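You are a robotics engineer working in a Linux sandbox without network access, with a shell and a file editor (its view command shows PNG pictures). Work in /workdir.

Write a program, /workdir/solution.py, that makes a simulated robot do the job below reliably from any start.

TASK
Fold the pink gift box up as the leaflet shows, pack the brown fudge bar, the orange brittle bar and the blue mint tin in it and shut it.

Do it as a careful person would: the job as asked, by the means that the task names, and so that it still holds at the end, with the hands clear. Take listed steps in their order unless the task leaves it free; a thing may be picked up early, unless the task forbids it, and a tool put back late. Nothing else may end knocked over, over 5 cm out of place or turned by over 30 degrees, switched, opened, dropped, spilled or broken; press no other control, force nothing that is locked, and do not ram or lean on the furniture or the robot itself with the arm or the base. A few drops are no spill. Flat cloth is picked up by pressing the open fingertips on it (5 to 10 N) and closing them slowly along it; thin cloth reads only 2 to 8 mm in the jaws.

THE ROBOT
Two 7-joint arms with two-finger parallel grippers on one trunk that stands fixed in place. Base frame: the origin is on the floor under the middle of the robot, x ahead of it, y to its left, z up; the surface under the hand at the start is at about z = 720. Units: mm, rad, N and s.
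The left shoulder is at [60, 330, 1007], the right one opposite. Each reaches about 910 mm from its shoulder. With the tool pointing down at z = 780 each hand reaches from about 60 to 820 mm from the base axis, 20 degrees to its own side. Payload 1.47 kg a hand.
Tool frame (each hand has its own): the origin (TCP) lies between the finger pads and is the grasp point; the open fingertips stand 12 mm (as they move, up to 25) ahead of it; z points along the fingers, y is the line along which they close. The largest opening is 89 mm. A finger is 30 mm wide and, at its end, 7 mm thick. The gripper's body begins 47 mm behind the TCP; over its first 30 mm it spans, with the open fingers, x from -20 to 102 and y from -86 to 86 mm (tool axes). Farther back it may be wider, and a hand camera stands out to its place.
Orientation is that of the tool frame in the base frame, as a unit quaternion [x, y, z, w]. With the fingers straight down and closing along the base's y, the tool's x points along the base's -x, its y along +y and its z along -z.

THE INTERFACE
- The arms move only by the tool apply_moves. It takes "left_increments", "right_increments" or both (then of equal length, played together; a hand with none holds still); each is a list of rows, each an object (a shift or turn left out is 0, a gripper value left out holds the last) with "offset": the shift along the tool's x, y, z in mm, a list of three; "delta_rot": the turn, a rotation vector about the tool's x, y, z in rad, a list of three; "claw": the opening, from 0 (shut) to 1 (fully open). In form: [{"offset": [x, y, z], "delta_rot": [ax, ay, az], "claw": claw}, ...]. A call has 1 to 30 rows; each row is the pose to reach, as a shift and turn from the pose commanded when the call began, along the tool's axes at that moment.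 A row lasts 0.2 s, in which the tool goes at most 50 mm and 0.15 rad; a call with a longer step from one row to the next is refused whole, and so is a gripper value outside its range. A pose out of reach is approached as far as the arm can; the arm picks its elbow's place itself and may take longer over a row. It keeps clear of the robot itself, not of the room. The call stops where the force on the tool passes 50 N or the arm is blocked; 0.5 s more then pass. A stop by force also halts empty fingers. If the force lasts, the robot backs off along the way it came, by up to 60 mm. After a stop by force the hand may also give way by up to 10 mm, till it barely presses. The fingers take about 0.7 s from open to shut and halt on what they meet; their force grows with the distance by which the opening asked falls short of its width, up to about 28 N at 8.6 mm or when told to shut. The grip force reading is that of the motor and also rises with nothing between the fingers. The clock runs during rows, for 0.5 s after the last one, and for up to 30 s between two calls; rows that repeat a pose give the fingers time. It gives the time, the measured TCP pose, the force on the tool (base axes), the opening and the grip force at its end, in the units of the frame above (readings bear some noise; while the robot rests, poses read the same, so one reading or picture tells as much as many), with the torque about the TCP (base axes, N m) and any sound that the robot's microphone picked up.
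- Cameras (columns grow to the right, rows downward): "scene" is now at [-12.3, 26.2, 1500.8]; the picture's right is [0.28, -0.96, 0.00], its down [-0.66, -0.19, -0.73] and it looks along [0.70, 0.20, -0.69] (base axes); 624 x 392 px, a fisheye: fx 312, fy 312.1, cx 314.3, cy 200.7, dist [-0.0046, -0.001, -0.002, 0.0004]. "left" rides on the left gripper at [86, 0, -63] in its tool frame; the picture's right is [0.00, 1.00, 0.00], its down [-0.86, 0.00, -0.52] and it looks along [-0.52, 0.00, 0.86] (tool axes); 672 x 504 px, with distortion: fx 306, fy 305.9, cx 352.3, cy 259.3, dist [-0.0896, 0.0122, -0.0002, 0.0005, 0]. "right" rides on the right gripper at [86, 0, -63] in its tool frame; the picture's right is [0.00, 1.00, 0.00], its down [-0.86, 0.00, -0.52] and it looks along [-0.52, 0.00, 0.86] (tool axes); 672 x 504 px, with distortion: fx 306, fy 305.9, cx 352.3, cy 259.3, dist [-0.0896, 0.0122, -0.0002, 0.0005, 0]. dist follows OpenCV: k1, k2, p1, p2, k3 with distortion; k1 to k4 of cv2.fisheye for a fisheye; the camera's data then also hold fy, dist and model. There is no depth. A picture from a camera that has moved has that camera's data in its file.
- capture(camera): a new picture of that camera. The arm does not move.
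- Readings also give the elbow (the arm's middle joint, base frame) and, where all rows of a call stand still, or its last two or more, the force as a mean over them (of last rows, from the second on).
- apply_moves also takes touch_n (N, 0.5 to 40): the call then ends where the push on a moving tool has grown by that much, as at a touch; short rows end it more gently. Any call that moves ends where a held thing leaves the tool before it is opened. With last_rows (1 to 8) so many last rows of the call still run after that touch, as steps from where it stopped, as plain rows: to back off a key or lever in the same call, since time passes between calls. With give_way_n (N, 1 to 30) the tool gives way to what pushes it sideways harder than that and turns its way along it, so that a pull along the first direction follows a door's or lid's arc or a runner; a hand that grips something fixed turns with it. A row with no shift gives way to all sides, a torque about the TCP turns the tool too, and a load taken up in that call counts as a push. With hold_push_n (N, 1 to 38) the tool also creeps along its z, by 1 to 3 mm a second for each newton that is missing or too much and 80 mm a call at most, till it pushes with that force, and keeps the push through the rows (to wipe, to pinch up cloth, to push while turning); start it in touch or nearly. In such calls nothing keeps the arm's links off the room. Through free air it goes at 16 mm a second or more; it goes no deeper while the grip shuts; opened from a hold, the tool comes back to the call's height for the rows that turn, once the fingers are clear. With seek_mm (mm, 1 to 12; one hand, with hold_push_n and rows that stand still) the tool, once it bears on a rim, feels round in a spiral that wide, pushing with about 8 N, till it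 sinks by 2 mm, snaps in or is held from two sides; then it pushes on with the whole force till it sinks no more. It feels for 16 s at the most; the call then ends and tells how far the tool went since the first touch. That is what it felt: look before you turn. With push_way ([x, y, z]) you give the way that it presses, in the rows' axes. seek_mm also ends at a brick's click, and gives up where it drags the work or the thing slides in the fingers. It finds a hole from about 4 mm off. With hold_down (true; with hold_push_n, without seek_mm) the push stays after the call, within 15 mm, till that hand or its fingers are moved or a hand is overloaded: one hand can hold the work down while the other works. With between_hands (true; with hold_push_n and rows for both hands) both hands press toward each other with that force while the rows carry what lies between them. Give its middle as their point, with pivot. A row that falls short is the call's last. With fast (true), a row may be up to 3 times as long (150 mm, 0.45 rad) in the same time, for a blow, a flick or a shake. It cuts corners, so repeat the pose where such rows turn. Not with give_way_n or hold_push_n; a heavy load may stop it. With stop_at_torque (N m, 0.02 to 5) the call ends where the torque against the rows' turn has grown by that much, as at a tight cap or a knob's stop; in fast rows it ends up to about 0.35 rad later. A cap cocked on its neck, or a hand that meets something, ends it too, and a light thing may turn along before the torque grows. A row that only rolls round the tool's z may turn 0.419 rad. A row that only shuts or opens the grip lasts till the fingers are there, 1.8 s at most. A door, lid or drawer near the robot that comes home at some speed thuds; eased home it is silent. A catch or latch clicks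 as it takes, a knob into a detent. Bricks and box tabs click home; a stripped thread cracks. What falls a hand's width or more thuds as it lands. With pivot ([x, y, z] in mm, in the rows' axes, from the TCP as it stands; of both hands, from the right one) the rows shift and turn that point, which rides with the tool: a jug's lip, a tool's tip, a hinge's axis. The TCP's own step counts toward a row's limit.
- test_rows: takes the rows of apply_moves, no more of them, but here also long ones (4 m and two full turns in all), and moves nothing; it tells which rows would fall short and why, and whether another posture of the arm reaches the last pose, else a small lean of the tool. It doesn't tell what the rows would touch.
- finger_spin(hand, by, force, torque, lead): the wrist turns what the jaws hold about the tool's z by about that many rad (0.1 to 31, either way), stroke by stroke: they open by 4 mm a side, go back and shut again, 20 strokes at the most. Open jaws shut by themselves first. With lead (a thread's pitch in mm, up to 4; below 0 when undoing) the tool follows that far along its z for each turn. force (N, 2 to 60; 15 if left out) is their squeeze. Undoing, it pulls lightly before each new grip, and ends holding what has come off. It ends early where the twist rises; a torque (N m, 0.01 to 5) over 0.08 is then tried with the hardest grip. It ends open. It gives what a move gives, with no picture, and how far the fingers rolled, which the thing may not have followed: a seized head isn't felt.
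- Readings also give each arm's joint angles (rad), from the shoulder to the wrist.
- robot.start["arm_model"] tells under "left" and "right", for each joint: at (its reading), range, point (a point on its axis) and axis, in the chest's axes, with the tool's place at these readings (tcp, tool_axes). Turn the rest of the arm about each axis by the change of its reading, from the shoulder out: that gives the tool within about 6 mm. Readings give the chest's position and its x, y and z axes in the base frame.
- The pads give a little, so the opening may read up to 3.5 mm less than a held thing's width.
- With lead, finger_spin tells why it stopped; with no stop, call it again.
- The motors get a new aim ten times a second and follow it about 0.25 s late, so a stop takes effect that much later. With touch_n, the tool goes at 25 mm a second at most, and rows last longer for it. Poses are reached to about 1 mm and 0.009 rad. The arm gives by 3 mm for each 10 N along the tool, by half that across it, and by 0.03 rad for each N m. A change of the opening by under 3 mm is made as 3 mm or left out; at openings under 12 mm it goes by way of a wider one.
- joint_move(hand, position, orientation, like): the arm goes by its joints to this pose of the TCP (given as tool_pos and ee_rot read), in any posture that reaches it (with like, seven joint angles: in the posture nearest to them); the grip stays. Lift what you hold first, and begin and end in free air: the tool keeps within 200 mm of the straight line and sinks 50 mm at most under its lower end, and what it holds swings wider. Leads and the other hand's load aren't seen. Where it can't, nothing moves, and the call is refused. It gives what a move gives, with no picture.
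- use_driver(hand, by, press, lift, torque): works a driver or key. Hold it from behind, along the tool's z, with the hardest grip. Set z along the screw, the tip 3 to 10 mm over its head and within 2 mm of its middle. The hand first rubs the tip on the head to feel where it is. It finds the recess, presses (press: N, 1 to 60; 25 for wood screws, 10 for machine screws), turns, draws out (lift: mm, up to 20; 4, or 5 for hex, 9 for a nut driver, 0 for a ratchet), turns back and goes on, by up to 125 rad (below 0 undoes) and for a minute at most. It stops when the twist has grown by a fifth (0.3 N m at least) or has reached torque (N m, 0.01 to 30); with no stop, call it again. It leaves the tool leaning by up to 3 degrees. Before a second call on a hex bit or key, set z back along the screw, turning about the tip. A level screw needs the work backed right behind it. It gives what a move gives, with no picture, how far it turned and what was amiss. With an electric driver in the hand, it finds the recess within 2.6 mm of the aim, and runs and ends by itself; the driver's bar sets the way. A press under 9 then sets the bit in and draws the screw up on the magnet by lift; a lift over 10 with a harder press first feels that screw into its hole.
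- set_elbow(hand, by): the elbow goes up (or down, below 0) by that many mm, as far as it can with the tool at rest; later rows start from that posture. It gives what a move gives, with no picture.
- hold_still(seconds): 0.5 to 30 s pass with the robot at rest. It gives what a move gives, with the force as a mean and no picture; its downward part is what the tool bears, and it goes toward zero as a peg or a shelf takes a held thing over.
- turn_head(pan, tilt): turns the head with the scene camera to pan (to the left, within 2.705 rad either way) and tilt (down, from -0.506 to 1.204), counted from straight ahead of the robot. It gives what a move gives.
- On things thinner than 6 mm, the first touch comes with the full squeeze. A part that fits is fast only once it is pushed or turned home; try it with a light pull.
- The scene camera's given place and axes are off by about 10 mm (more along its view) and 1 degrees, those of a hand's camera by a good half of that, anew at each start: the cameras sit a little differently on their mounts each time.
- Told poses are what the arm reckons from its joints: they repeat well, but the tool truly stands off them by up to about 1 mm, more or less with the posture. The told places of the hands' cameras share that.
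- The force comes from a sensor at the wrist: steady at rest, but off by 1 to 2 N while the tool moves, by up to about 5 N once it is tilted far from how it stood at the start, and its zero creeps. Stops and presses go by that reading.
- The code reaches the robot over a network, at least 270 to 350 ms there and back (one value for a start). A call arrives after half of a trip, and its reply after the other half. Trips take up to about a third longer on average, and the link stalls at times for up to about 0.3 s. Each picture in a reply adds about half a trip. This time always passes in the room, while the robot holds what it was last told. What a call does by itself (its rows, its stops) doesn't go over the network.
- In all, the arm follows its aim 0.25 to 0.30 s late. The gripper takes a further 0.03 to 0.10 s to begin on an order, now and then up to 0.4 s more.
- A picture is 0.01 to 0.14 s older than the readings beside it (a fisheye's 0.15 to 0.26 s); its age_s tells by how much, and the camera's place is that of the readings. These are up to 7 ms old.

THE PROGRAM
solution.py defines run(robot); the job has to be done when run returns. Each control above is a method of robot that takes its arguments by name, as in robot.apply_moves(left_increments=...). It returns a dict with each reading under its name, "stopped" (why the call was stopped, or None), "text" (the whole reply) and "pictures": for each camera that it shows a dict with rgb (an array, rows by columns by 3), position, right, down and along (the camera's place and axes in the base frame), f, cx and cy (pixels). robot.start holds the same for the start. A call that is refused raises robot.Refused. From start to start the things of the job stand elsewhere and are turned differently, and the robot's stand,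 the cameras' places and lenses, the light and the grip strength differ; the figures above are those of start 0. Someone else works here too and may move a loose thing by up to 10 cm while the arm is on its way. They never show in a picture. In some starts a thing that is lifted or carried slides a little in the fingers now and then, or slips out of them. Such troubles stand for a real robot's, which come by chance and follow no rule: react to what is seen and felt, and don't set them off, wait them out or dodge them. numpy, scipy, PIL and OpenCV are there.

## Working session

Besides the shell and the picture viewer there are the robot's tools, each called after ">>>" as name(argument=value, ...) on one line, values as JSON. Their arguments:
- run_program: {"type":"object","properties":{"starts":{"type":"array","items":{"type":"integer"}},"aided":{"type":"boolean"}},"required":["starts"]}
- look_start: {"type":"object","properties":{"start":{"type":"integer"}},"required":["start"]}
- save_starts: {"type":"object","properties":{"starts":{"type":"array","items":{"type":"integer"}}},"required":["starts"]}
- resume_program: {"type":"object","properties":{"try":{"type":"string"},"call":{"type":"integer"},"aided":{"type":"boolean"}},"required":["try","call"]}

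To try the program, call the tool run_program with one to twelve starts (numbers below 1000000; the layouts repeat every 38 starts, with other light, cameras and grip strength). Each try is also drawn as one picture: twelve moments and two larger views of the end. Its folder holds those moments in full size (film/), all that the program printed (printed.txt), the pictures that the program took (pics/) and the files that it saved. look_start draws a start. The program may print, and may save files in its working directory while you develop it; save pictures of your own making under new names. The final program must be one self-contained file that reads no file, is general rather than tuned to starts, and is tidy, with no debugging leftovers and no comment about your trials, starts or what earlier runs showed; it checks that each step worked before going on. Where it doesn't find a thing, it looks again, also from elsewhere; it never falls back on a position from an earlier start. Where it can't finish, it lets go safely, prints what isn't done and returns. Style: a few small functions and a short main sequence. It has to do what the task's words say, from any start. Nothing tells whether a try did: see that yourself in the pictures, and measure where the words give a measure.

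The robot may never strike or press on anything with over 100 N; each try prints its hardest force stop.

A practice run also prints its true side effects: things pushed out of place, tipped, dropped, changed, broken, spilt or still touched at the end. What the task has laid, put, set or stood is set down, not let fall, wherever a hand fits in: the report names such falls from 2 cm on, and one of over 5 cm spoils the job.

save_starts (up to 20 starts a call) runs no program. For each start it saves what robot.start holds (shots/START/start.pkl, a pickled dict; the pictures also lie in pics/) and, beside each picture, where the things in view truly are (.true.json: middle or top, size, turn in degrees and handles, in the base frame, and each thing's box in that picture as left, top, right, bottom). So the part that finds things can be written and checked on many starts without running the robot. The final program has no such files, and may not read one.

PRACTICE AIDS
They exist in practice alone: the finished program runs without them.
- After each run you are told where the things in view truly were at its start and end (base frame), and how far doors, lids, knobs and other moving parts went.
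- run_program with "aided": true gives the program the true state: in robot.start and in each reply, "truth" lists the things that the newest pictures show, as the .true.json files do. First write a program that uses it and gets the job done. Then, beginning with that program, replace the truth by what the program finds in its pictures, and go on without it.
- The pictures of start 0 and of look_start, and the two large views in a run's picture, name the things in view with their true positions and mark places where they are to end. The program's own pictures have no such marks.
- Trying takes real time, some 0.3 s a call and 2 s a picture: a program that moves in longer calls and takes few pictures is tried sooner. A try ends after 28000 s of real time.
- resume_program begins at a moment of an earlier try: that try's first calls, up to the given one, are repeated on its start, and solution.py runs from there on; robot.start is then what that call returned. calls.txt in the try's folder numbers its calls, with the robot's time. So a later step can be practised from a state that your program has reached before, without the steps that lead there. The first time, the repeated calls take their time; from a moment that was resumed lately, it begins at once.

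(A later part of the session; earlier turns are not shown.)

View /workdir/pics/m0.png

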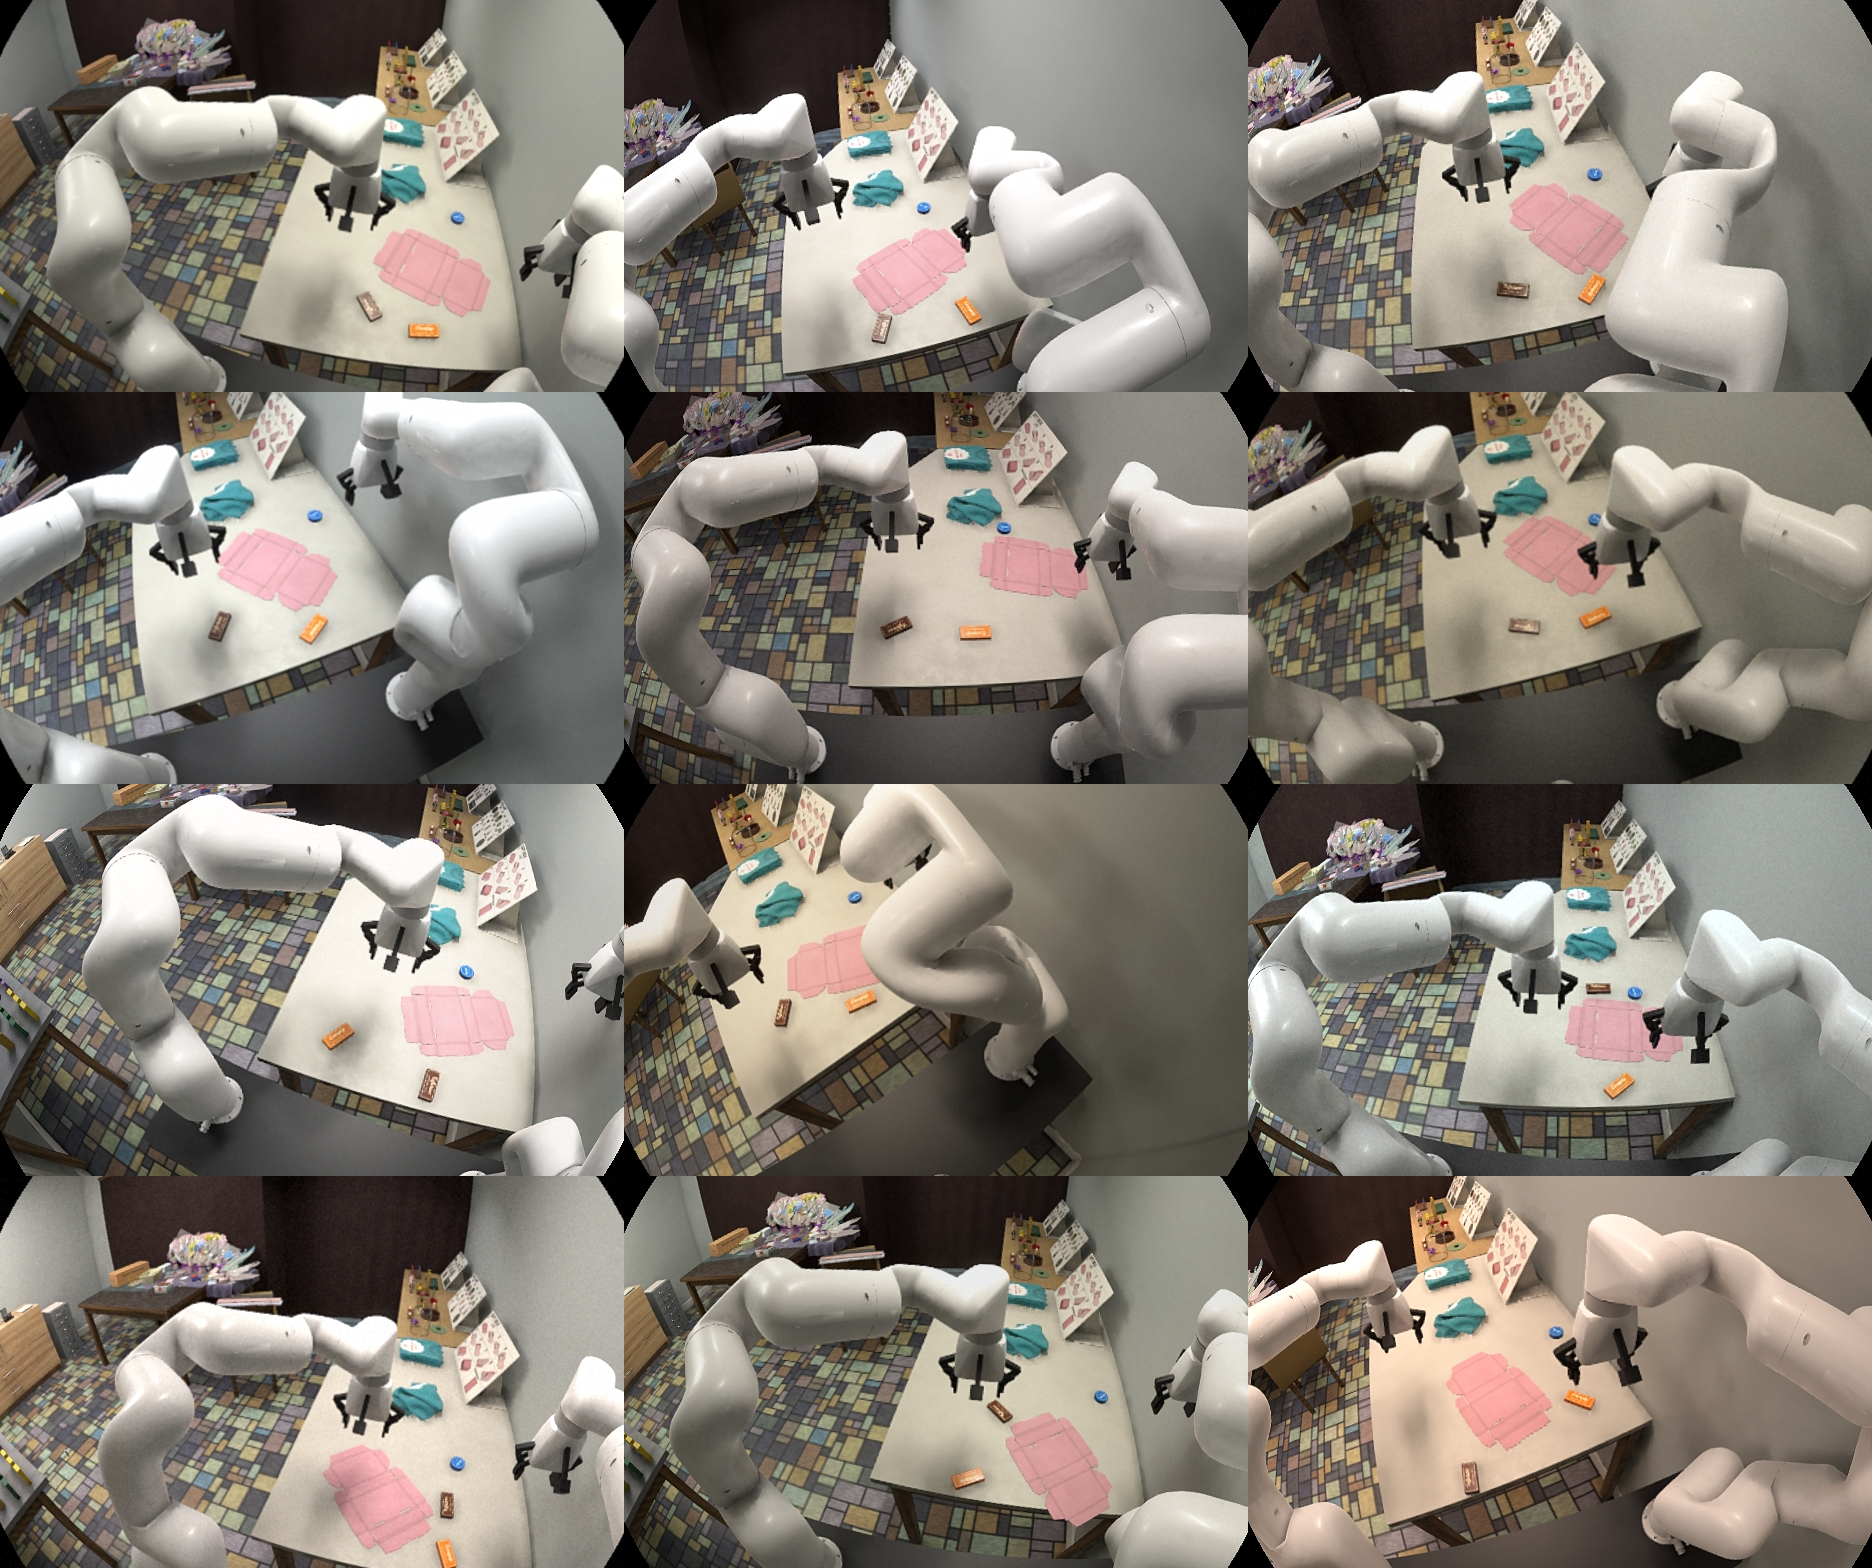

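View /workdir/pics/m1.png

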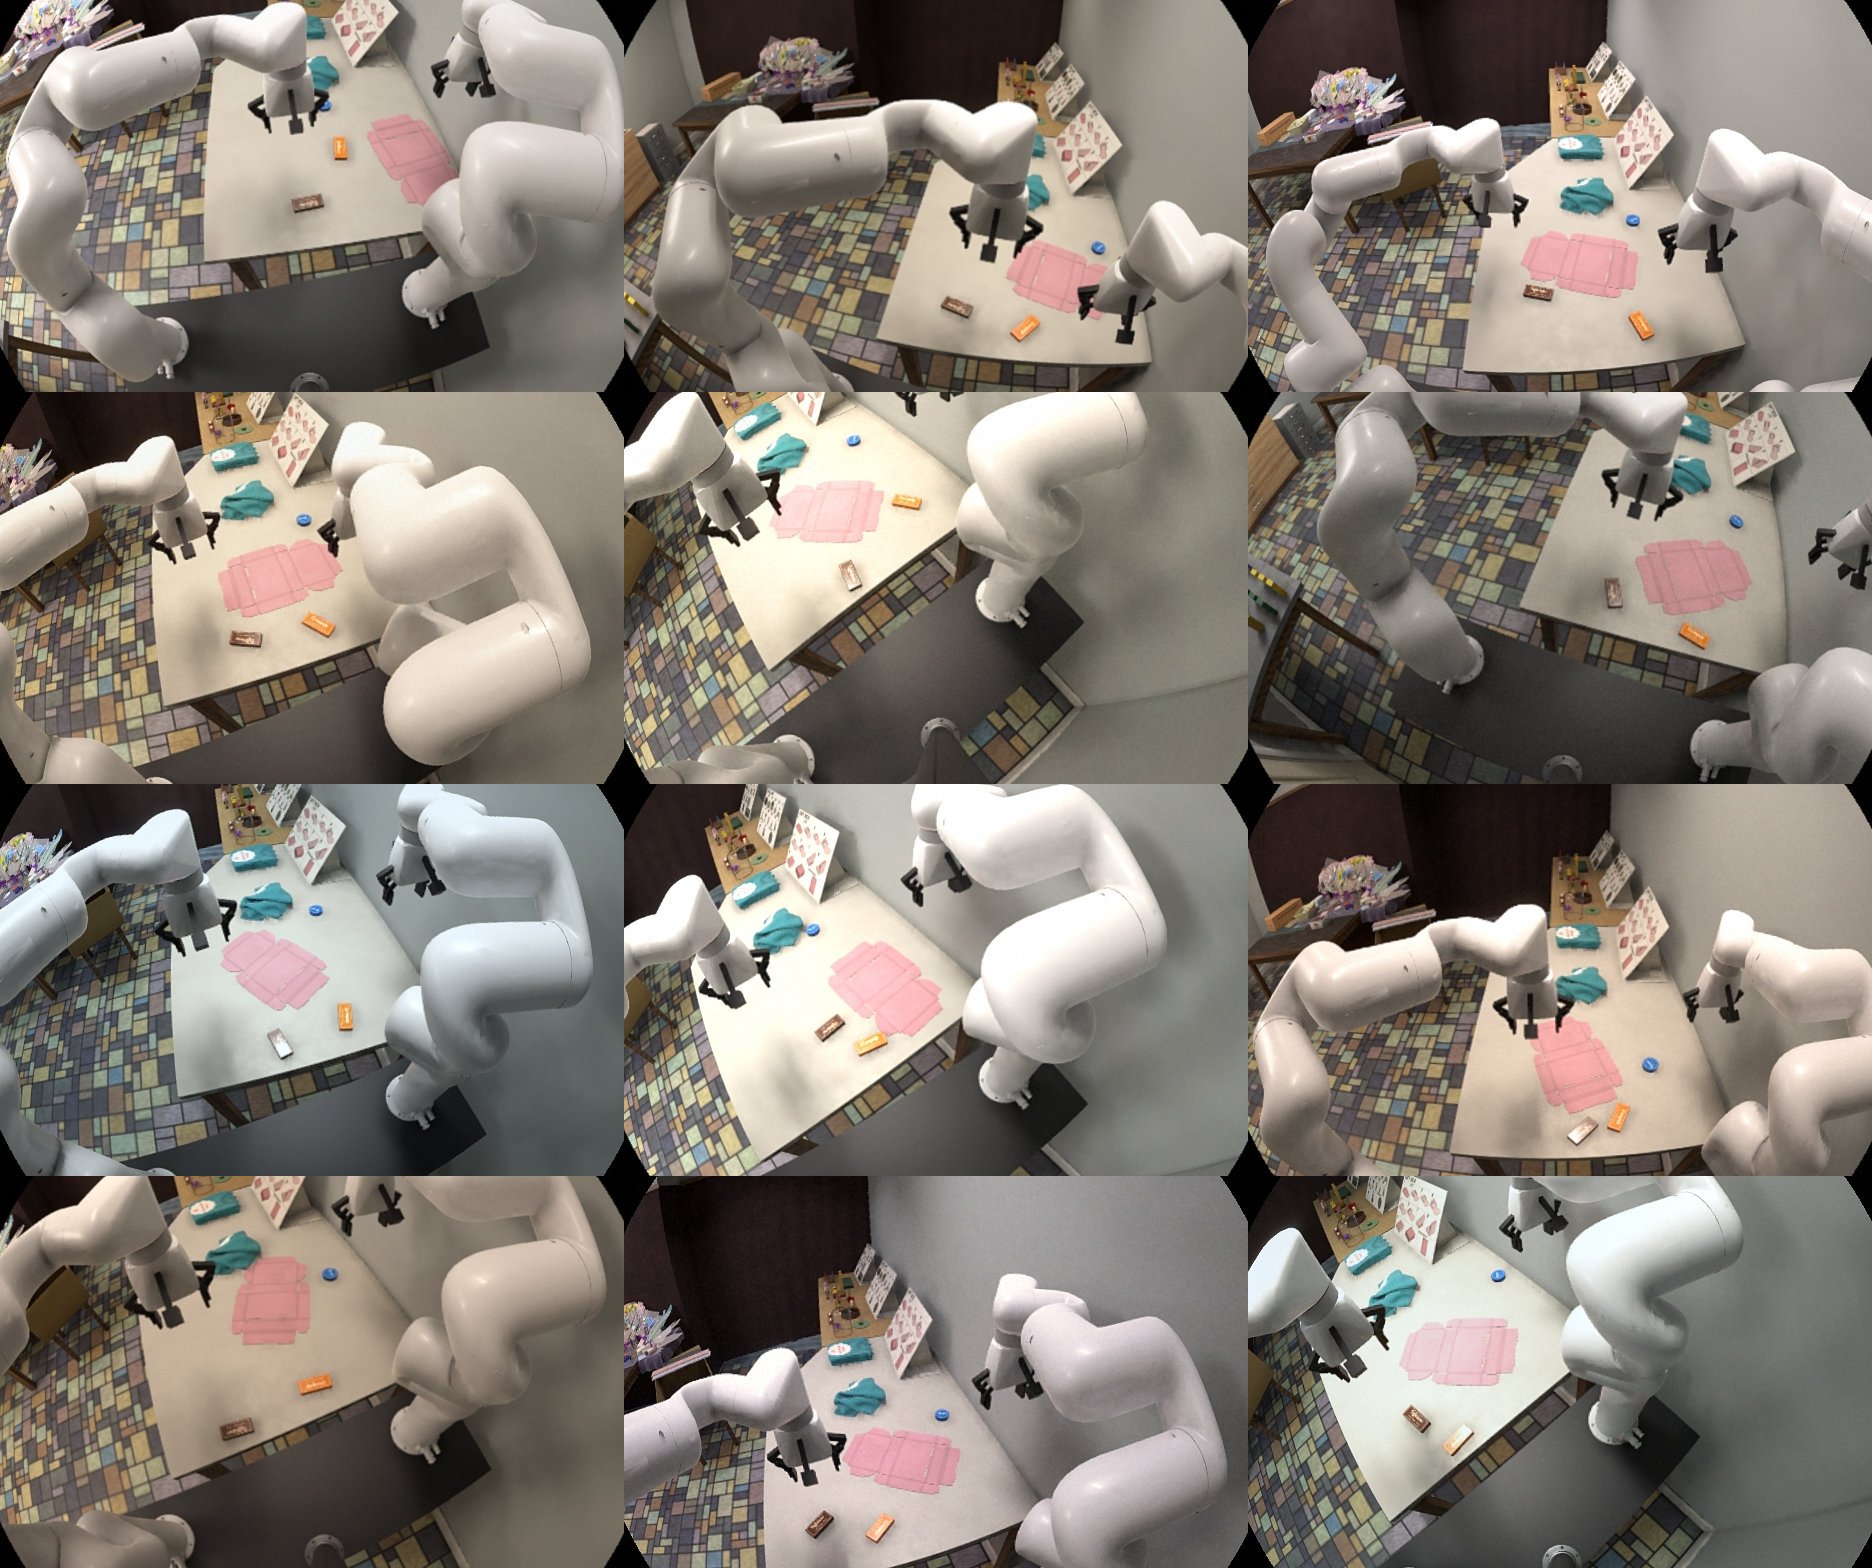

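```bash
cd /workdir && mkdir -p dev && cat > dev/cam.py <<'E'
import numpy as np, cv2, json, pickle
def K(p): return np.array([[p['f'],0,p['cx']],[0,p.get('fy',p['f']),p['cy']],[0,0,1.]])
def Rc(p):
    R=np.array([p['right'],p['down'],p['along']],float)
    u,s,vt=np.linalg.svd(R); return u@vt
def project(p,P):
    P=np.asarray(P,float).reshape(-1,3)
    c=(P-np.array(p['position']))@Rc(p).T
    d=np.array(p['dist'],float)
    if p['model']=='fisheye':
        r=np.hypot(c[:,0],c[:,1])+1e-9; th=np.arctan2(r,c[:,2])
        td=th*(1+d[0]*th**2+d[1]*th**4+d[2]*th**6+d[3]*th**8)
        x,y=c[:,0]/r*td,c[:,1]/r*td
    else:
        z=np.maximum(c[:,2],1e-3)
        x0,y0=c[:,0]/z,c[:,1]/z; r2=x0*x0+y0*y0
        k=1+d[0]*r2+d[1]*r2**2+d[4]*r2**3
        x=x0*k+2*d[2]*x0*y0+d[3]*(r2+2*x0*x0); y=y0*k+d[2]*(r2+2*y0*y0)+2*d[3]*x0*y0
    return np.c_[x*p['f']+p['cx'],y*p['fy']+p['cy']]
def rays(p,uv):
    uv=np.asarray(uv,float).reshape(-1,1,2)
    if p['model']=='fisheye': n=cv2.fisheye.undistortPoints(uv,K(p),np.array(p['dist'],float))
    else: n=cv2.undistortPointsIter(uv,K(p),np.array(p['dist'],float),None,None,(3,50,1e-9))
    n=n.reshape(-1,2)
    return np.c_[n,np.ones(len(n))]@Rc(p)
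def onplane(p,uv,z):
    r=rays(p,uv); o=np.array(p['position'])
    return o+r*((z-o[2])/r[:,2])[:,None]
def load(path):
    p=json.load(open(path.replace('.png','.json'))); p['rgb']=cv2.imread(path)[:,:,::-1].copy(); return p
def ortho(p,x0,x1,y0,y1,z,res=1.0):
    xs=np.arange(x1,x0,-res); ys=np.arange(y1,y0,-res)
    X,Y=np.meshgrid(xs,ys,indexing='ij')
    uv=project(p,np.c_[X.ravel(),Y.ravel(),np.full(X.size,z)]).reshape(*X.shape,2).astype(np.float32)
    return cv2.remap(p['rgb'],uv[...,0],uv[...,1],cv2.INTER_CUBIC)
E
python3 - <<'E'
import sys; sys.path.insert(0,'/workdir/dev')
from cam import *
p=load('/workdir/shots/0/pics/000_scene.png')
print(onplane(p,[[446,181],[433,131],[484,172],[240,332],[518,372],[306,152]],720))
cv2.imwrite('/workdir/pics/l0.png',cv2.resize(p['rgb'][70:200,400:520,::-1],None,fx=7,fy=7,interpolation=cv2.INTER_CUBIC))
ims=[]
for s in range(38):
    p=load(f'/workdir/shots/{s}/pics/000_scene.png')
    im=ortho(p,100,1300,-800,600,721,4.0)[:,:,::-1].copy()
    cv2.putText(im,str(s),(5,20),0,0.7,(0,255,255),2)
    cv2.line(im,(150,0),(150,300),(0,0,255),1); cv2.line(im,(0,200),(350,200),(0,0,255),1)
    ims.append(im)
ims+= [ims[0]*0]*2
cv2.imwrite('/workdir/pics/o0.png',np.vstack([np.hstack(ims[i*5:i*5+5]) for i in range(4)]))
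cv2.imwrite('/workdir/pics/o1.png',np.vstack([np.hstack(ims[i*5:i*5+5]) for i in range(4,8)]))
E
```

```text
[[1046.17268551 -237.85977097  720.        ]
 [1457.03311532 -189.63705907  720.        ]
 [1176.46376891 -432.82724072  720.        ]
 [ 233.88358991  304.40644981  720.        ]
 [ 275.83460789 -475.37296422  720.        ]
 [1065.999717    378.50405884  720.        ]]
```

View /workdir/pics/o0.png

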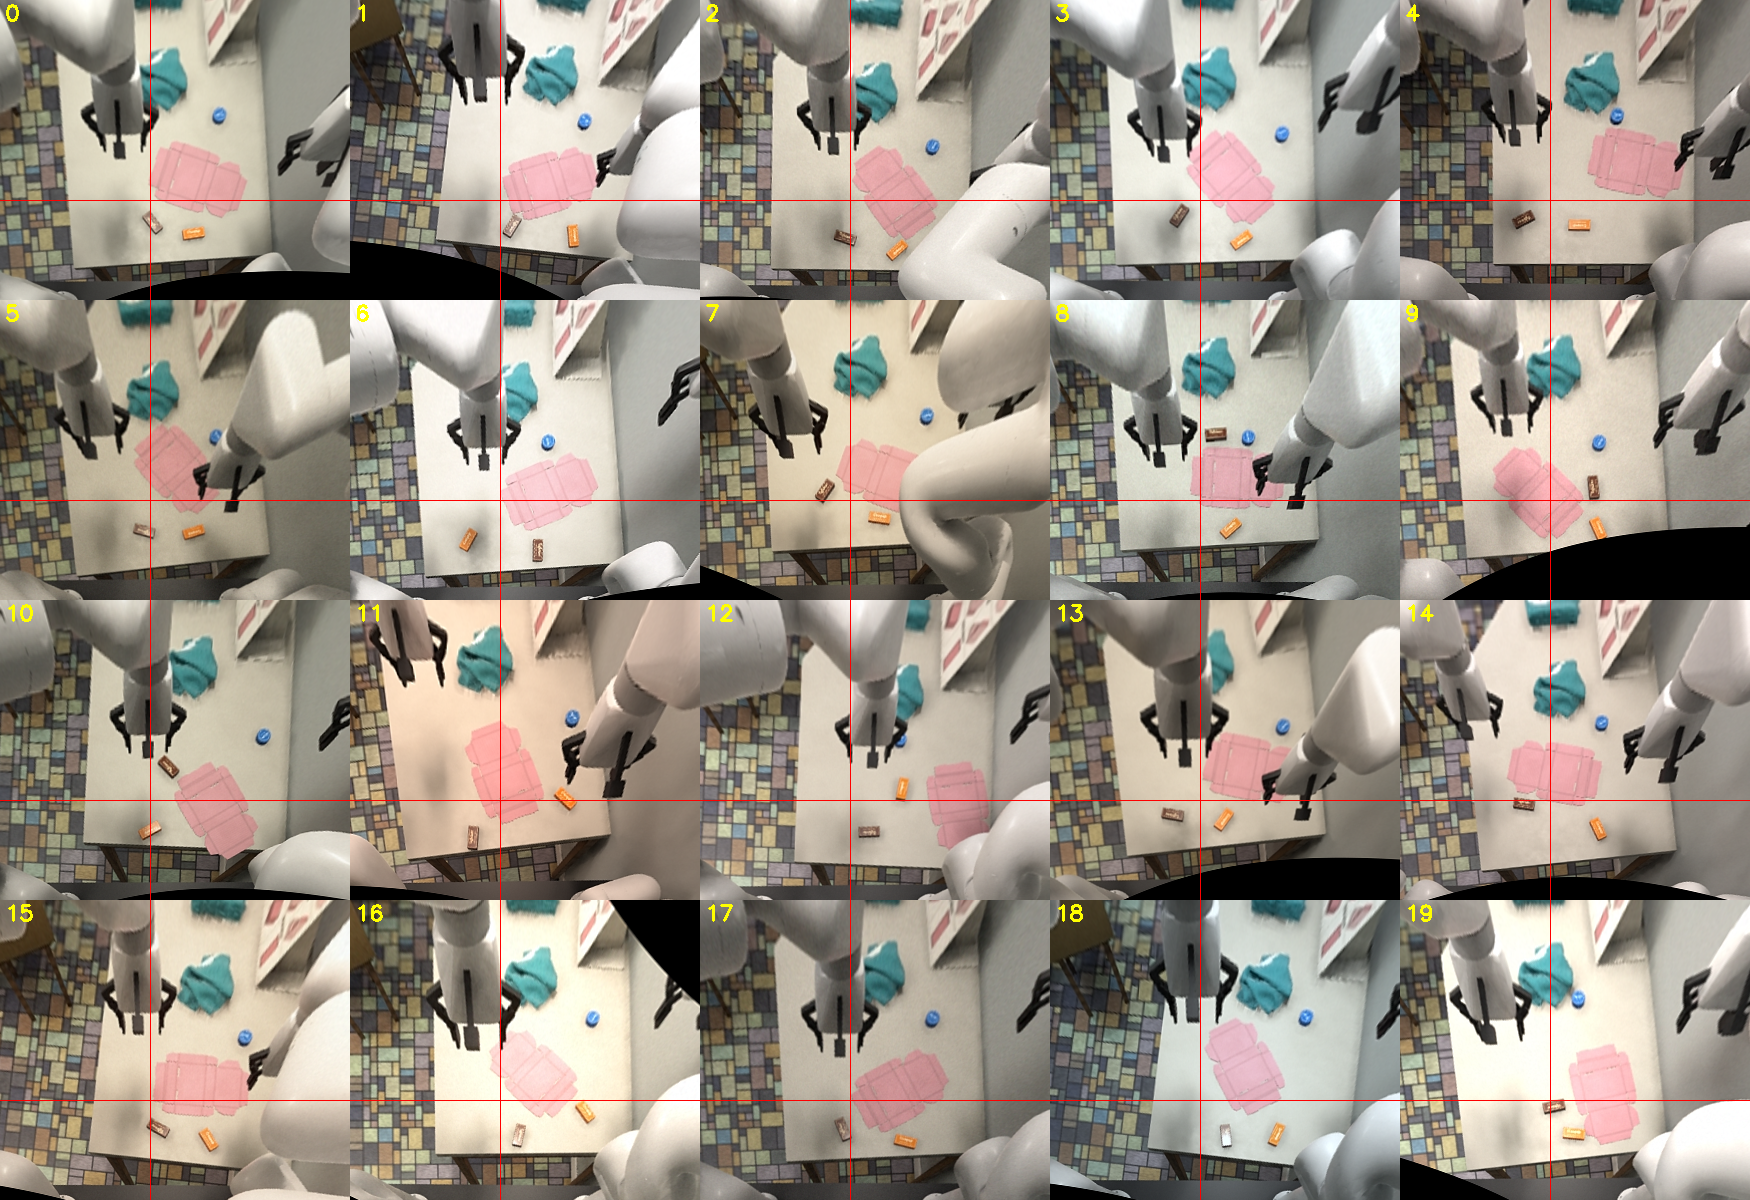

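View /workdir/pics/o1.png

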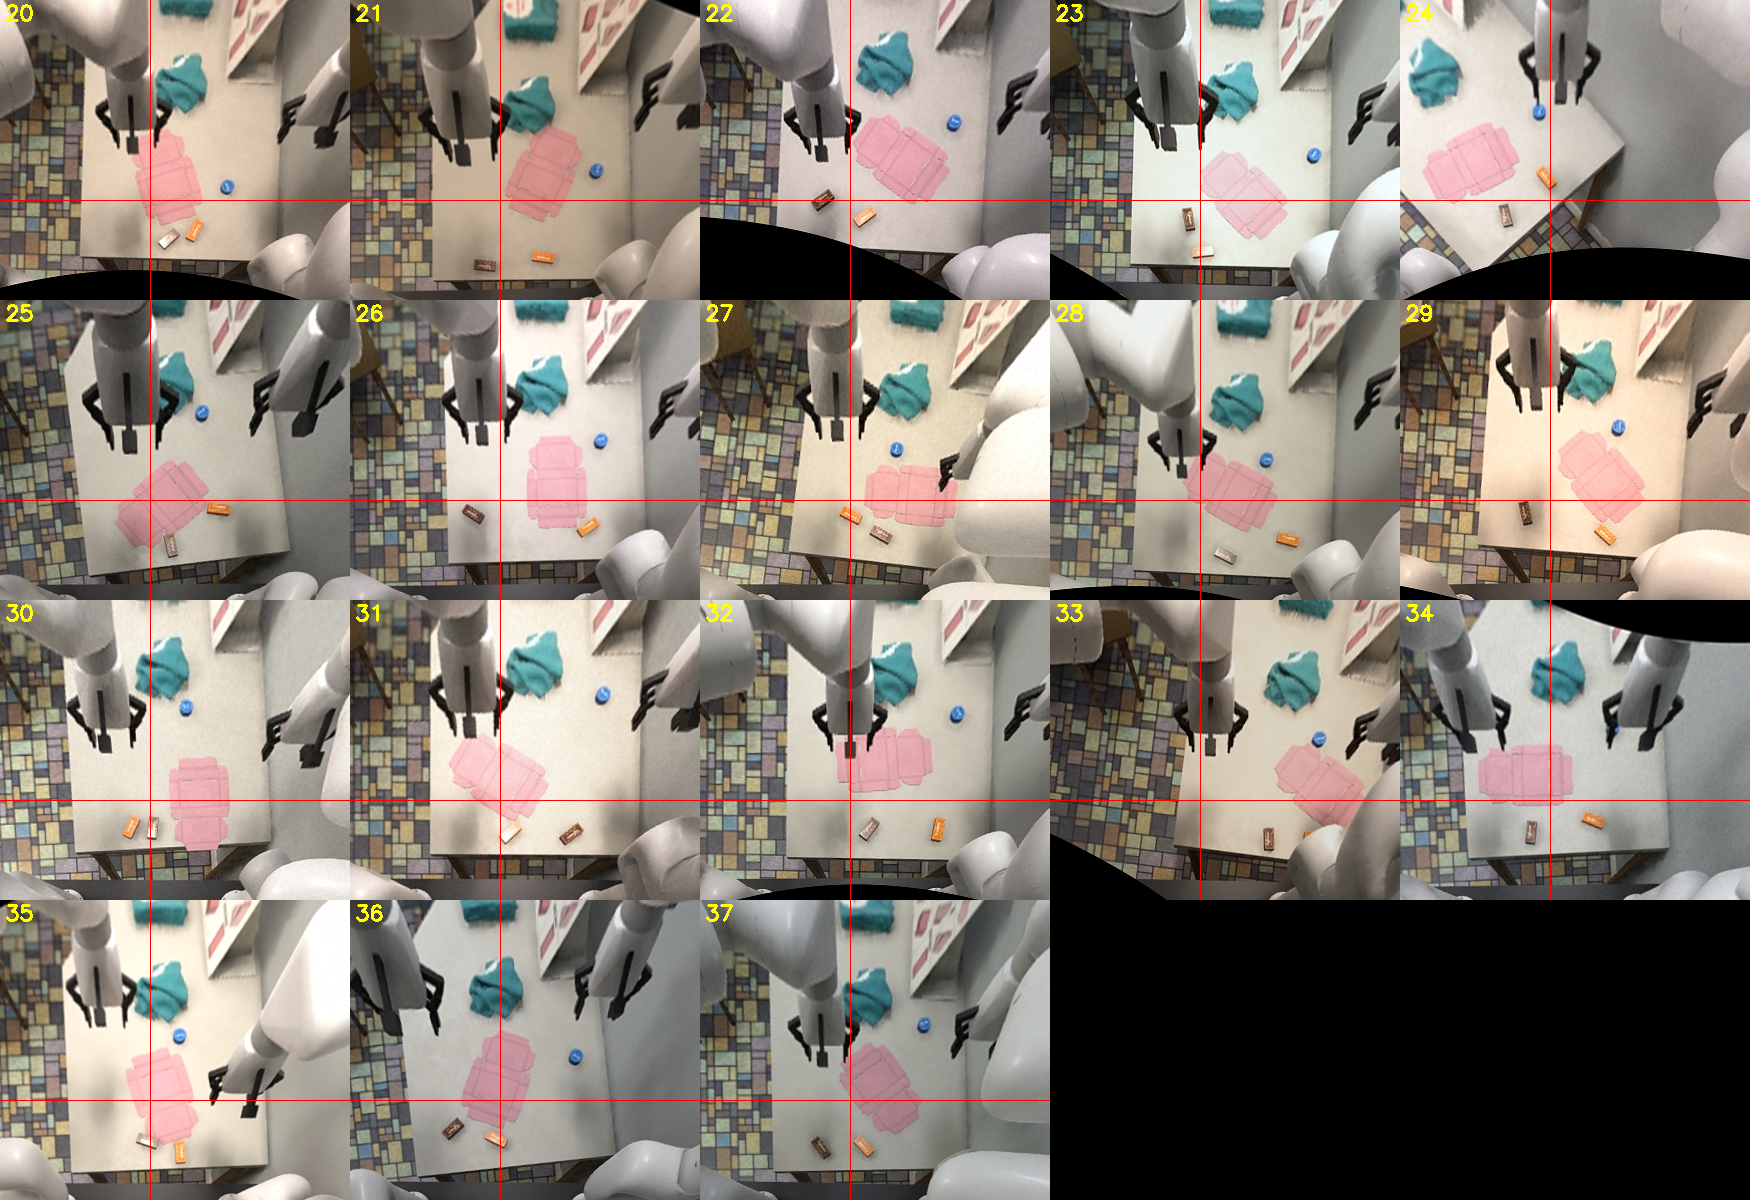

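```bash
cd /workdir && cat > dev/base.py <<'E'
import numpy as np, cv2
from scipy.spatial.transform import Rotation as Rot, Slerp

def unit(v):
    v=np.asarray(v,float); return v/np.linalg.norm(v)
def frame(z,x):
    z=unit(z); x=np.asarray(x,float); x=unit(x-z*(x@z)); return np.c_[x,np.cross(z,x),z]
class Bot:
    def __init__(s,robot):
        s.r=robot; s.last=robot.start
        s.cmd={}
        for h in ('left','right'): s.sync(h)
    def pose(s,h):
        return np.array(s.last[h+'_tool_pos'],float),Rot.from_quat(s.last[h+'_ee_rot']).as_matrix()
    def sync(s,h): s.cmd[h]=s.pose(h)
    def go(s,h,p,R,claw=None,step=40,astep=0.13,**kw):
        p0,R0=s.cmd[h]; p=np.array(p,float)
        rv=Rot.from_matrix(R0.T@R).as_rotvec()
        n=int(max(1,np.ceil(np.linalg.norm(p-p0)/step),np.ceil(np.linalg.norm(rv)/astep)))
        way=[(p0+(p-p0)*i/n,R0@Rot.from_rotvec(rv*i/n).as_matrix()) for i in range(1,n+1)]
        for k in range(0,n,30):
            p0,R0=s.cmd[h]
            rows=[dict(offset=(R0.T@(q-p0)).tolist(),delta_rot=Rot.from_matrix(R0.T@Q).as_rotvec().tolist()) for q,Q in way[k:k+30]]
            if claw is not None:
                for r in rows: r['claw']=claw
            s.last=s.r.apply_moves(**{h+'_increments':rows},**kw)
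            s.cmd[h]=way[k:k+30][-1]
            print(s.last['text'])
            if s.last['stopped']: s.sync(h); break
        return s.last
E
cat > dev/t1.py <<'E'
def run(robot):
    b=Bot(robot)
    def cam(h,c,target,up=(0,0,1)):
        a=unit(np.array(target,float)-c)
        d=np.array(up,float); d=unit(d-a*(d@a))   # picture down
        r=np.cross(d,a)
        Ct=np.c_[[0,1,0],[-0.857,0,-0.515],[-0.515,0,0.857]]
        R=np.c_[r,d,a]@Ct.T
        R=Rot.from_matrix(R).as_matrix()
        b.go(h,np.array(c)-R@np.array([86,0,-63]),R)
        return robot.capture(camera=h)
    cam('left',(470,-150,1000),(600,-200,720),(1,0,0))
    cam('left',(700,-50,950),(1150,-300,860))
    cam('left',(850,-120,900),(1150,-300,860))
E
cat dev/base.py dev/t1.py > solution.py
```

```text
(no output)
```

>>> run_program(starts=[0], aided=true)

```text
start 0: the program ran to its end; ended at 9 s after 6 calls; force stops 0; side effects: none; picture: runs/003_start0/film.png
truly, at the start (base frame, mm): pink gift box middle [578.0, -157.0, 721.0], turned 162.0 degrees; brown fudge bar middle [395.0, -17.0, 728.0], turned 39.0 degrees; pink gift box inside top [577.0, -159.0, 723.0], turned 162.0 degrees; orange brittle bar middle [352.0, -178.0, 728.0], turned -81.0 degrees; blue mint tin middle [807.0, -279.0, 728.0], turned 98.0 degrees; pink gift box right front ear middle [506.0, -52.0, 721.0], turned to -0.0 degrees (shut 90.0, open 0.0); pink gift box right lid wing middle [444.0, -271.0, 721.0], turned to 0.0 degrees (shut 90.0, open 0.0); pink gift box lid flap middle [510.0, -360.0, 721.0], turned to 0.0 degrees (shut 90.0, open 0.0); pink gift box inner wall middle [616.0, -42.0, 721.0], turned to 0.0 degrees (shut 90.0, open 0.0); pink gift box right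 side middle [482.0, -125.0, 721.0], turned to -0.0 degrees (shut 90.0, open 0.0); pink gift box lid middle [531.0, -297.0, 721.0], turned to 0.0 degrees (shut 90.0, open 0.0); pink gift box wall top middle [609.0, -63.0, 721.0], turned to -0.0 degrees (shut 90.0, open 0.0); pink gift box front wall middle [602.0, -85.0, 721.0], turned to -0.0 degrees (shut 90.0, open 0.0); pink gift box right back ear middle [458.0, -197.0, 721.0], turned to 0.0 degrees (shut 90.0, open 0.0); pink gift box back wall middle [554.0, -230.0, 721.0], turned to 0.0 degrees (shut 90.0, open 0.0); pink gift box left lid wing middle [617.0, -328.0, 721.0], turned to 0.0 degrees (shut 90.0, open 0.0)
truly, at the end (base frame, mm): pink gift box middle [578.0, -157.0, 721.0], turned 162.0 degrees; brown fudge bar middle [395.0, -17.0, 728.0], turned 39.0 degrees; pink gift box inside top [577.0, -159.0, 723.0], turned 162.0 degrees; orange brittle bar middle [352.0, -178.0, 728.0], turned -81.0 degrees; blue mint tin middle [807.0, -279.0, 728.0], turned 98.0 degrees; teal t-shirt middle [937.0, -54.0, 742.0], its own corners (two of the hem, then the upper outer ends) [[888.0, -81.0, 723.0], [940.0, -48.0, 722.0], [973.0, -114.0, 721.0], [885.0, 58.0, 721.0]], the middle of its top edge [980.0, -16.0, 722.0], 22% lying open; pink gift box left front ear middle [698.0, -116.0, 721.0], turned to -0.0 degrees (shut 90.0, open 0.0); pink gift box left side middle [674.0, -189.0, 721.0], turned to -0.0 degrees (shut 90.0, open 0.0); pink gift box right lid wing middle [444.0, -271.0, 721.0], turned to 0.0 degrees (shut 90.0, open 0.0); pink gift box lid flap middle [510.0, -360.0, 721.0], turned to 0.0 degrees (shut 90.0, open 0.0); pink gift box inner wall middle [616.0, -42.0, 721.0], turned to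 0.0 degrees (shut 90.0, open 0.0); pink gift box wall top middle [609.0, -63.0, 721.0], turned to -0.0 degrees (shut 90.0, open 0.0); pink gift box front wall middle [602.0, -85.0, 721.0], turned to -0.0 degrees (shut 90.0, open 0.0); pink gift box left back ear middle [650.0, -261.0, 721.0], turned to 0.0 degrees (shut 90.0, open 0.0); pink gift box lid middle [531.0, -297.0, 721.0], turned to 0.0 degrees (shut 90.0, open 0.0); pink gift box right back ear middle [458.0, -197.0, 721.0], turned to 0.0 degrees (shut 90.0, open 0.0)
truly, parts that move: pink gift box right front ear turns from 90 (shut) to 0 (open) degrees: -0 at the start, -0 to -0 on the way, -0 at the end; pink gift box right lid wing turns from 90 (shut) to 0 (open) degrees: 0 at the start, 0 to 0 on the way, 0 at the end; pink gift box lid flap turns from 90 (shut) to 0 (open) degrees: 0 at the start, 0 to 0 on the way, 0 at the end; pink gift box inner wall turns from 90 (shut) to 0 (open) degrees: 0 at the start, 0 to 0 on the way, 0 at the end; pink gift box right side turns from 90 (shut) to 0 (open) degrees: -0 at the start, -0 to -0 on the way, -0 at the end; pink gift box lid turns from 90 (shut) to 0 (open) degrees: 0 at the start, 0 to 0 on the way, 0 at the end; pink gift box wall top turns from 90 (shut) to 0 (open) degrees: -0 at the start, -0 to -0 on the way, -0 at the end; pink gift box front wall turns from 90 (shut) to 0 (open) degrees: -0 at the start, -0 to -0 on the way, -0 at the end
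: [548.7, -162.6, 928.3]
left_ee_rot: [0.005, 0.995, -0.086, -0.056]
left_ft_force: [0.1, 0.1, -0.2]
left_torque: [-0.03, 0.01, -0.02]
left_width: 88.7
left_finger_force: 0.0
left_joint angles: [0.607, 0.881, 0.241, 0.887, 0.017, 1.349, -2.396]
left_elbow: [265.2, 171.9, 1154.1]
right_tool_pos: [380.0, -369.8, 1021.1]
right_ee_rot: [0.0, 1.0, 0.0, 0.0]
right_ft_force: [0.3, -0.6, 0.2]
right_torque: [0.08, 0.04, 0.0]
right_width: 88.7
right_finger_force: 0.0
right_joint angles: [-0.983, -0.71, 0.651, 2.358, 0.412, 1.398, 2.608]
right_elbow: [-2.1, -180.0, 1255.8]
left joints allow a turn about the tool's z of: [0.698, -5.76]
chest position: [-0.1, -0.1, 1006.9]
chest axes: [[1.0, -0.0001, -0.0001], [0.0001, 1.0, 0.0001], [0.0001, -0.0001, 1.0]]
head pan, tilt: [0.284, 0.759]
clock: 5.8
left_tool_pos: [790.7, -99.9, 973.9]
left_ee_rot: [0.226, 0.881, -0.104, 0.401]
left_ft_force: [0.1, 0.1, 0.1]
left_torque: [-0.01, 0.01, -0.02]
left_width: 88.7
left_finger_force: 0.1
left_joint angles: [0.422, 0.941, 0.182, 1.03, -0.353, 0.337, -2.899]
left_elbow: [299.9, 211.9, 1138.0]
right_tool_pos: [380.0, -369.5, 1021.1]
right_ee_rot: [0.0, 1.0, 0.0, 0.0]
right_ft_force: [0.1, -0.5, 0.2]
right_torque: [0.08, 0.01, 0.0]
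right_width: 88.7
right_finger_force: 0.1
right_joint angles: [-0.983, -0.71, 0.651, 2.358, 0.412, 1.4, 2.608]
right_elbow: [-2.1, -180.0, 1255.8]
left joints allow a turn about the tool's z of: [0.349, -6.283]
chest position: [-0.2, -0.0, 1006.9]
chest axes: [[1.0, 0.0, 0.0], [0.0, 1.0, 0.0], [0.0, 0.0, 1.0]]
head pan, tilt: [0.284, 0.759]
clock: 7.8
left_tool_pos: [822.2, -115.5, 962.5]
left_ee_rot: [0.231, 0.878, -0.108, 0.405]
left_ft_force: [0.0, 0.3, -0.6]
left_torque: [-0.04, -0.05, -0.02]
left_width: 88.7
left_finger_force: 0.0
left_joint angles: [0.48, 1.297, 0.225, 0.421, -0.297, 0.572, -3.037]
left_elbow: [316.9, 182.9, 1037.0]
left hand out of reach, approached as far as the arm can: row 2 (row 2: joint 7 at its end (1 is at the shoulder); short by 31.0 mm and 0.017 rad)
right_tool_pos: [380.0, -369.5, 1021.1]
right_ee_rot: [0.0, 1.0, 0.0, 0.0]
right_ft_force: [0.0, -0.3, 0.1]
right_torque: [0.04, 0.0, 0.0]
right_width: 88.7
right_finger_force: 0.1
right_joint angles: [-0.983, -0.71, 0.651, 2.358, 0.412, 1.4, 2.608]
right_elbow: [-2.1, -180.0, 1255.8]
left joints allow a turn about the tool's z of: [0.0, -6.283]
chest position: [-0.2, -0.0, 1006.9]
chest axes: [[1.0, 0.0, 0.0], [0.0, 1.0, 0.0], [0.0, 0.0, 1.0]]
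head pan, tilt: [0.284, 0.759]
```

```bash
cd /workdir && ls -R runs/003_start0 && cat runs/003_start0/calls.txt
```

```text
runs/003_start0:
calls.txt
film
film.png
pics
printed.txt
solution.py

runs/003_start0/film:
00_0s.png
01_0s.png
02_0s.png
03_6s.png
04_6s.png
05_6s.png
06_6s.png
07_6s.png
08_6s.png
09_9s.png
10_9s.png
11_9s.png

runs/003_start0/pics:
000_left.json
000_left.png
000_right.json
000_right.png
000_scene.json
000_scene.png
002_left.json
002_left.png
005_left.json
005_left.png
007_left.json
007_left.png
1 2.3 s apply_moves
2 2.7 s capture
3 5.8 s apply_moves
4 6.2 s capture
5 7.8 s apply_moves
6 8.2 s capture
```

View /workdir/runs/003_start0/pics/002_left.png

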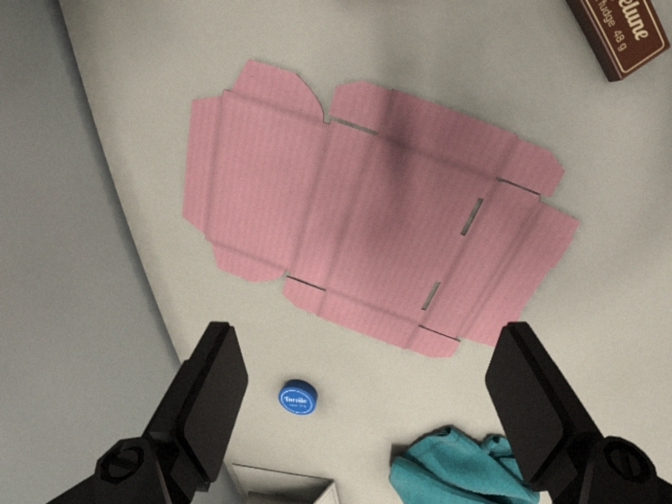

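View /workdir/runs/003_start0/pics/007_left.png

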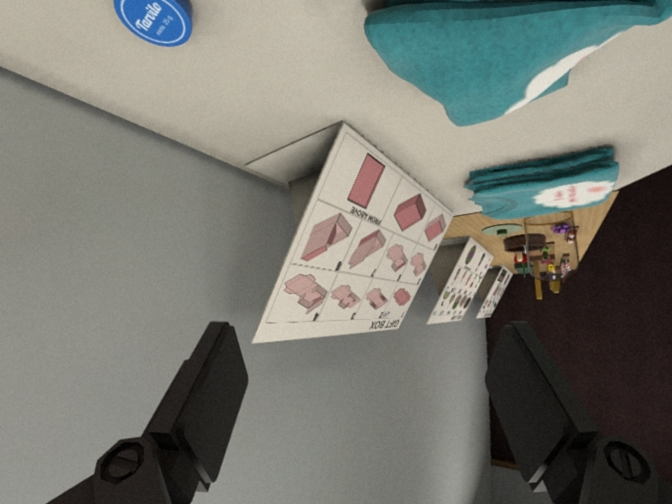

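View /workdir/runs/003_start0/film.png

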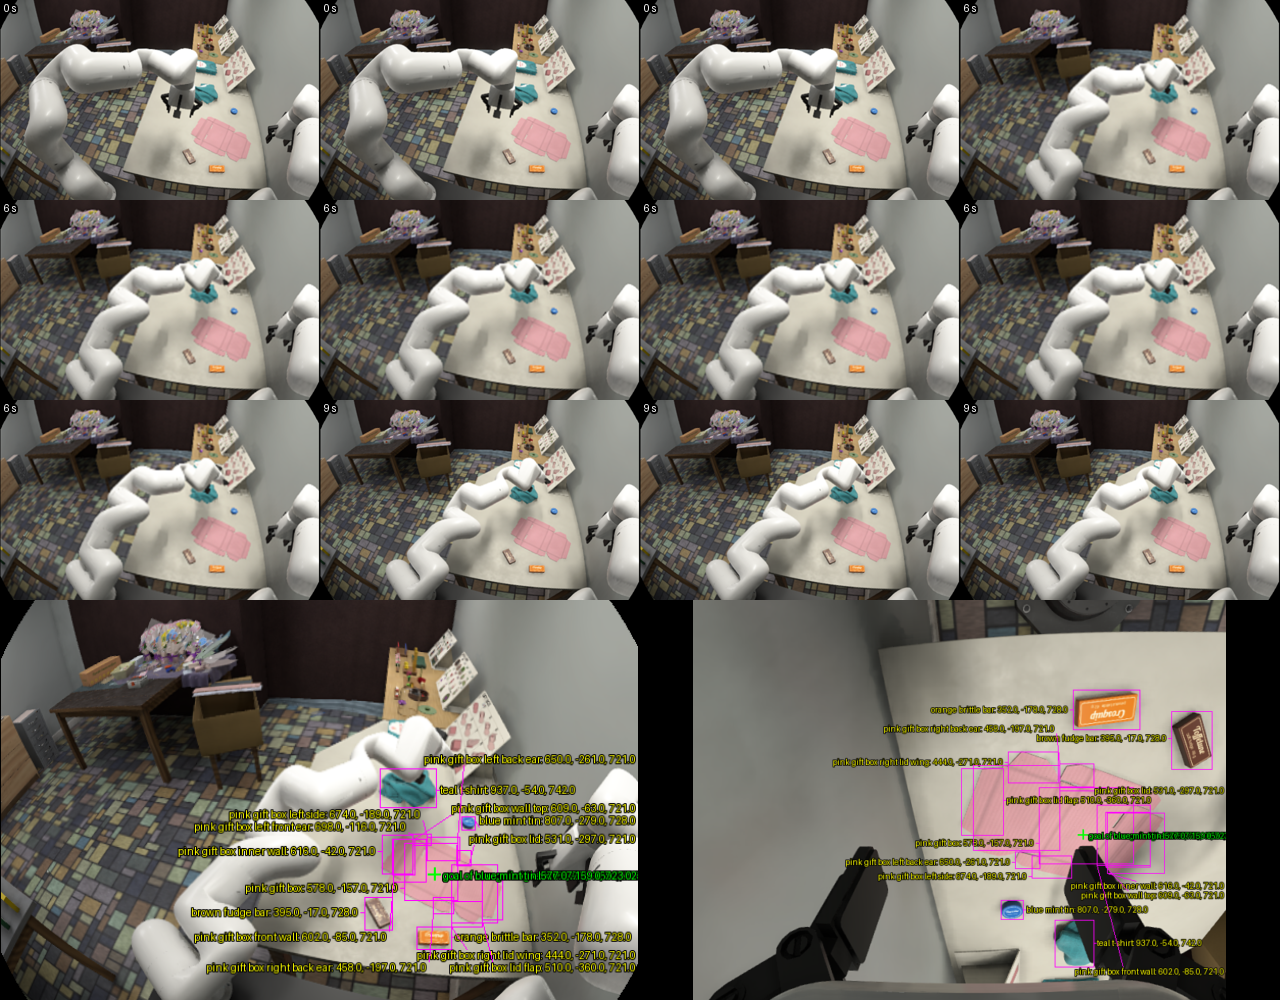

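```bash
cd /workdir && python3 - <<'E'
import sys; sys.path.insert(0,'/workdir/dev')
from cam import *
a=load('runs/003_start0/pics/007_left.png'); s=load('runs/003_start0/pics/000_scene.png')
def tri(ps,uvs):
    A=np.zeros((3,3));b=np.zeros(3)
    for p,uv in zip(ps,uvs):
        r=rays(p,[uv])[0]; r/=np.linalg.norm(r); M=np.eye(3)-np.outer(r,r); A+=M; b+=M@np.array(p['position'])
    return np.linalg.solve(A,b)
print(tri([a,s],[(343,122),(446,181)]),tri([a,s],[(455,213),(433,131)]),tri([a,s],[(252,343),(500,133)]),tri([a,s],[(398,328),(474,88)]))
cv2.imwrite('/workdir/pics/l0.png',cv2.resize(a['rgb'][110:360,240:470,::-1][::-1,::-1],None,fx=5,fy=5,interpolation=cv2.INTER_CUBIC))
E
```

```text
[1000.72862936 -226.95942904  741.30750521] [1477.29605445 -195.04117953  708.63314521] [1039.79584564 -390.5365271   991.19459215] [1494.67377075 -355.50075921  989.94057802]
```

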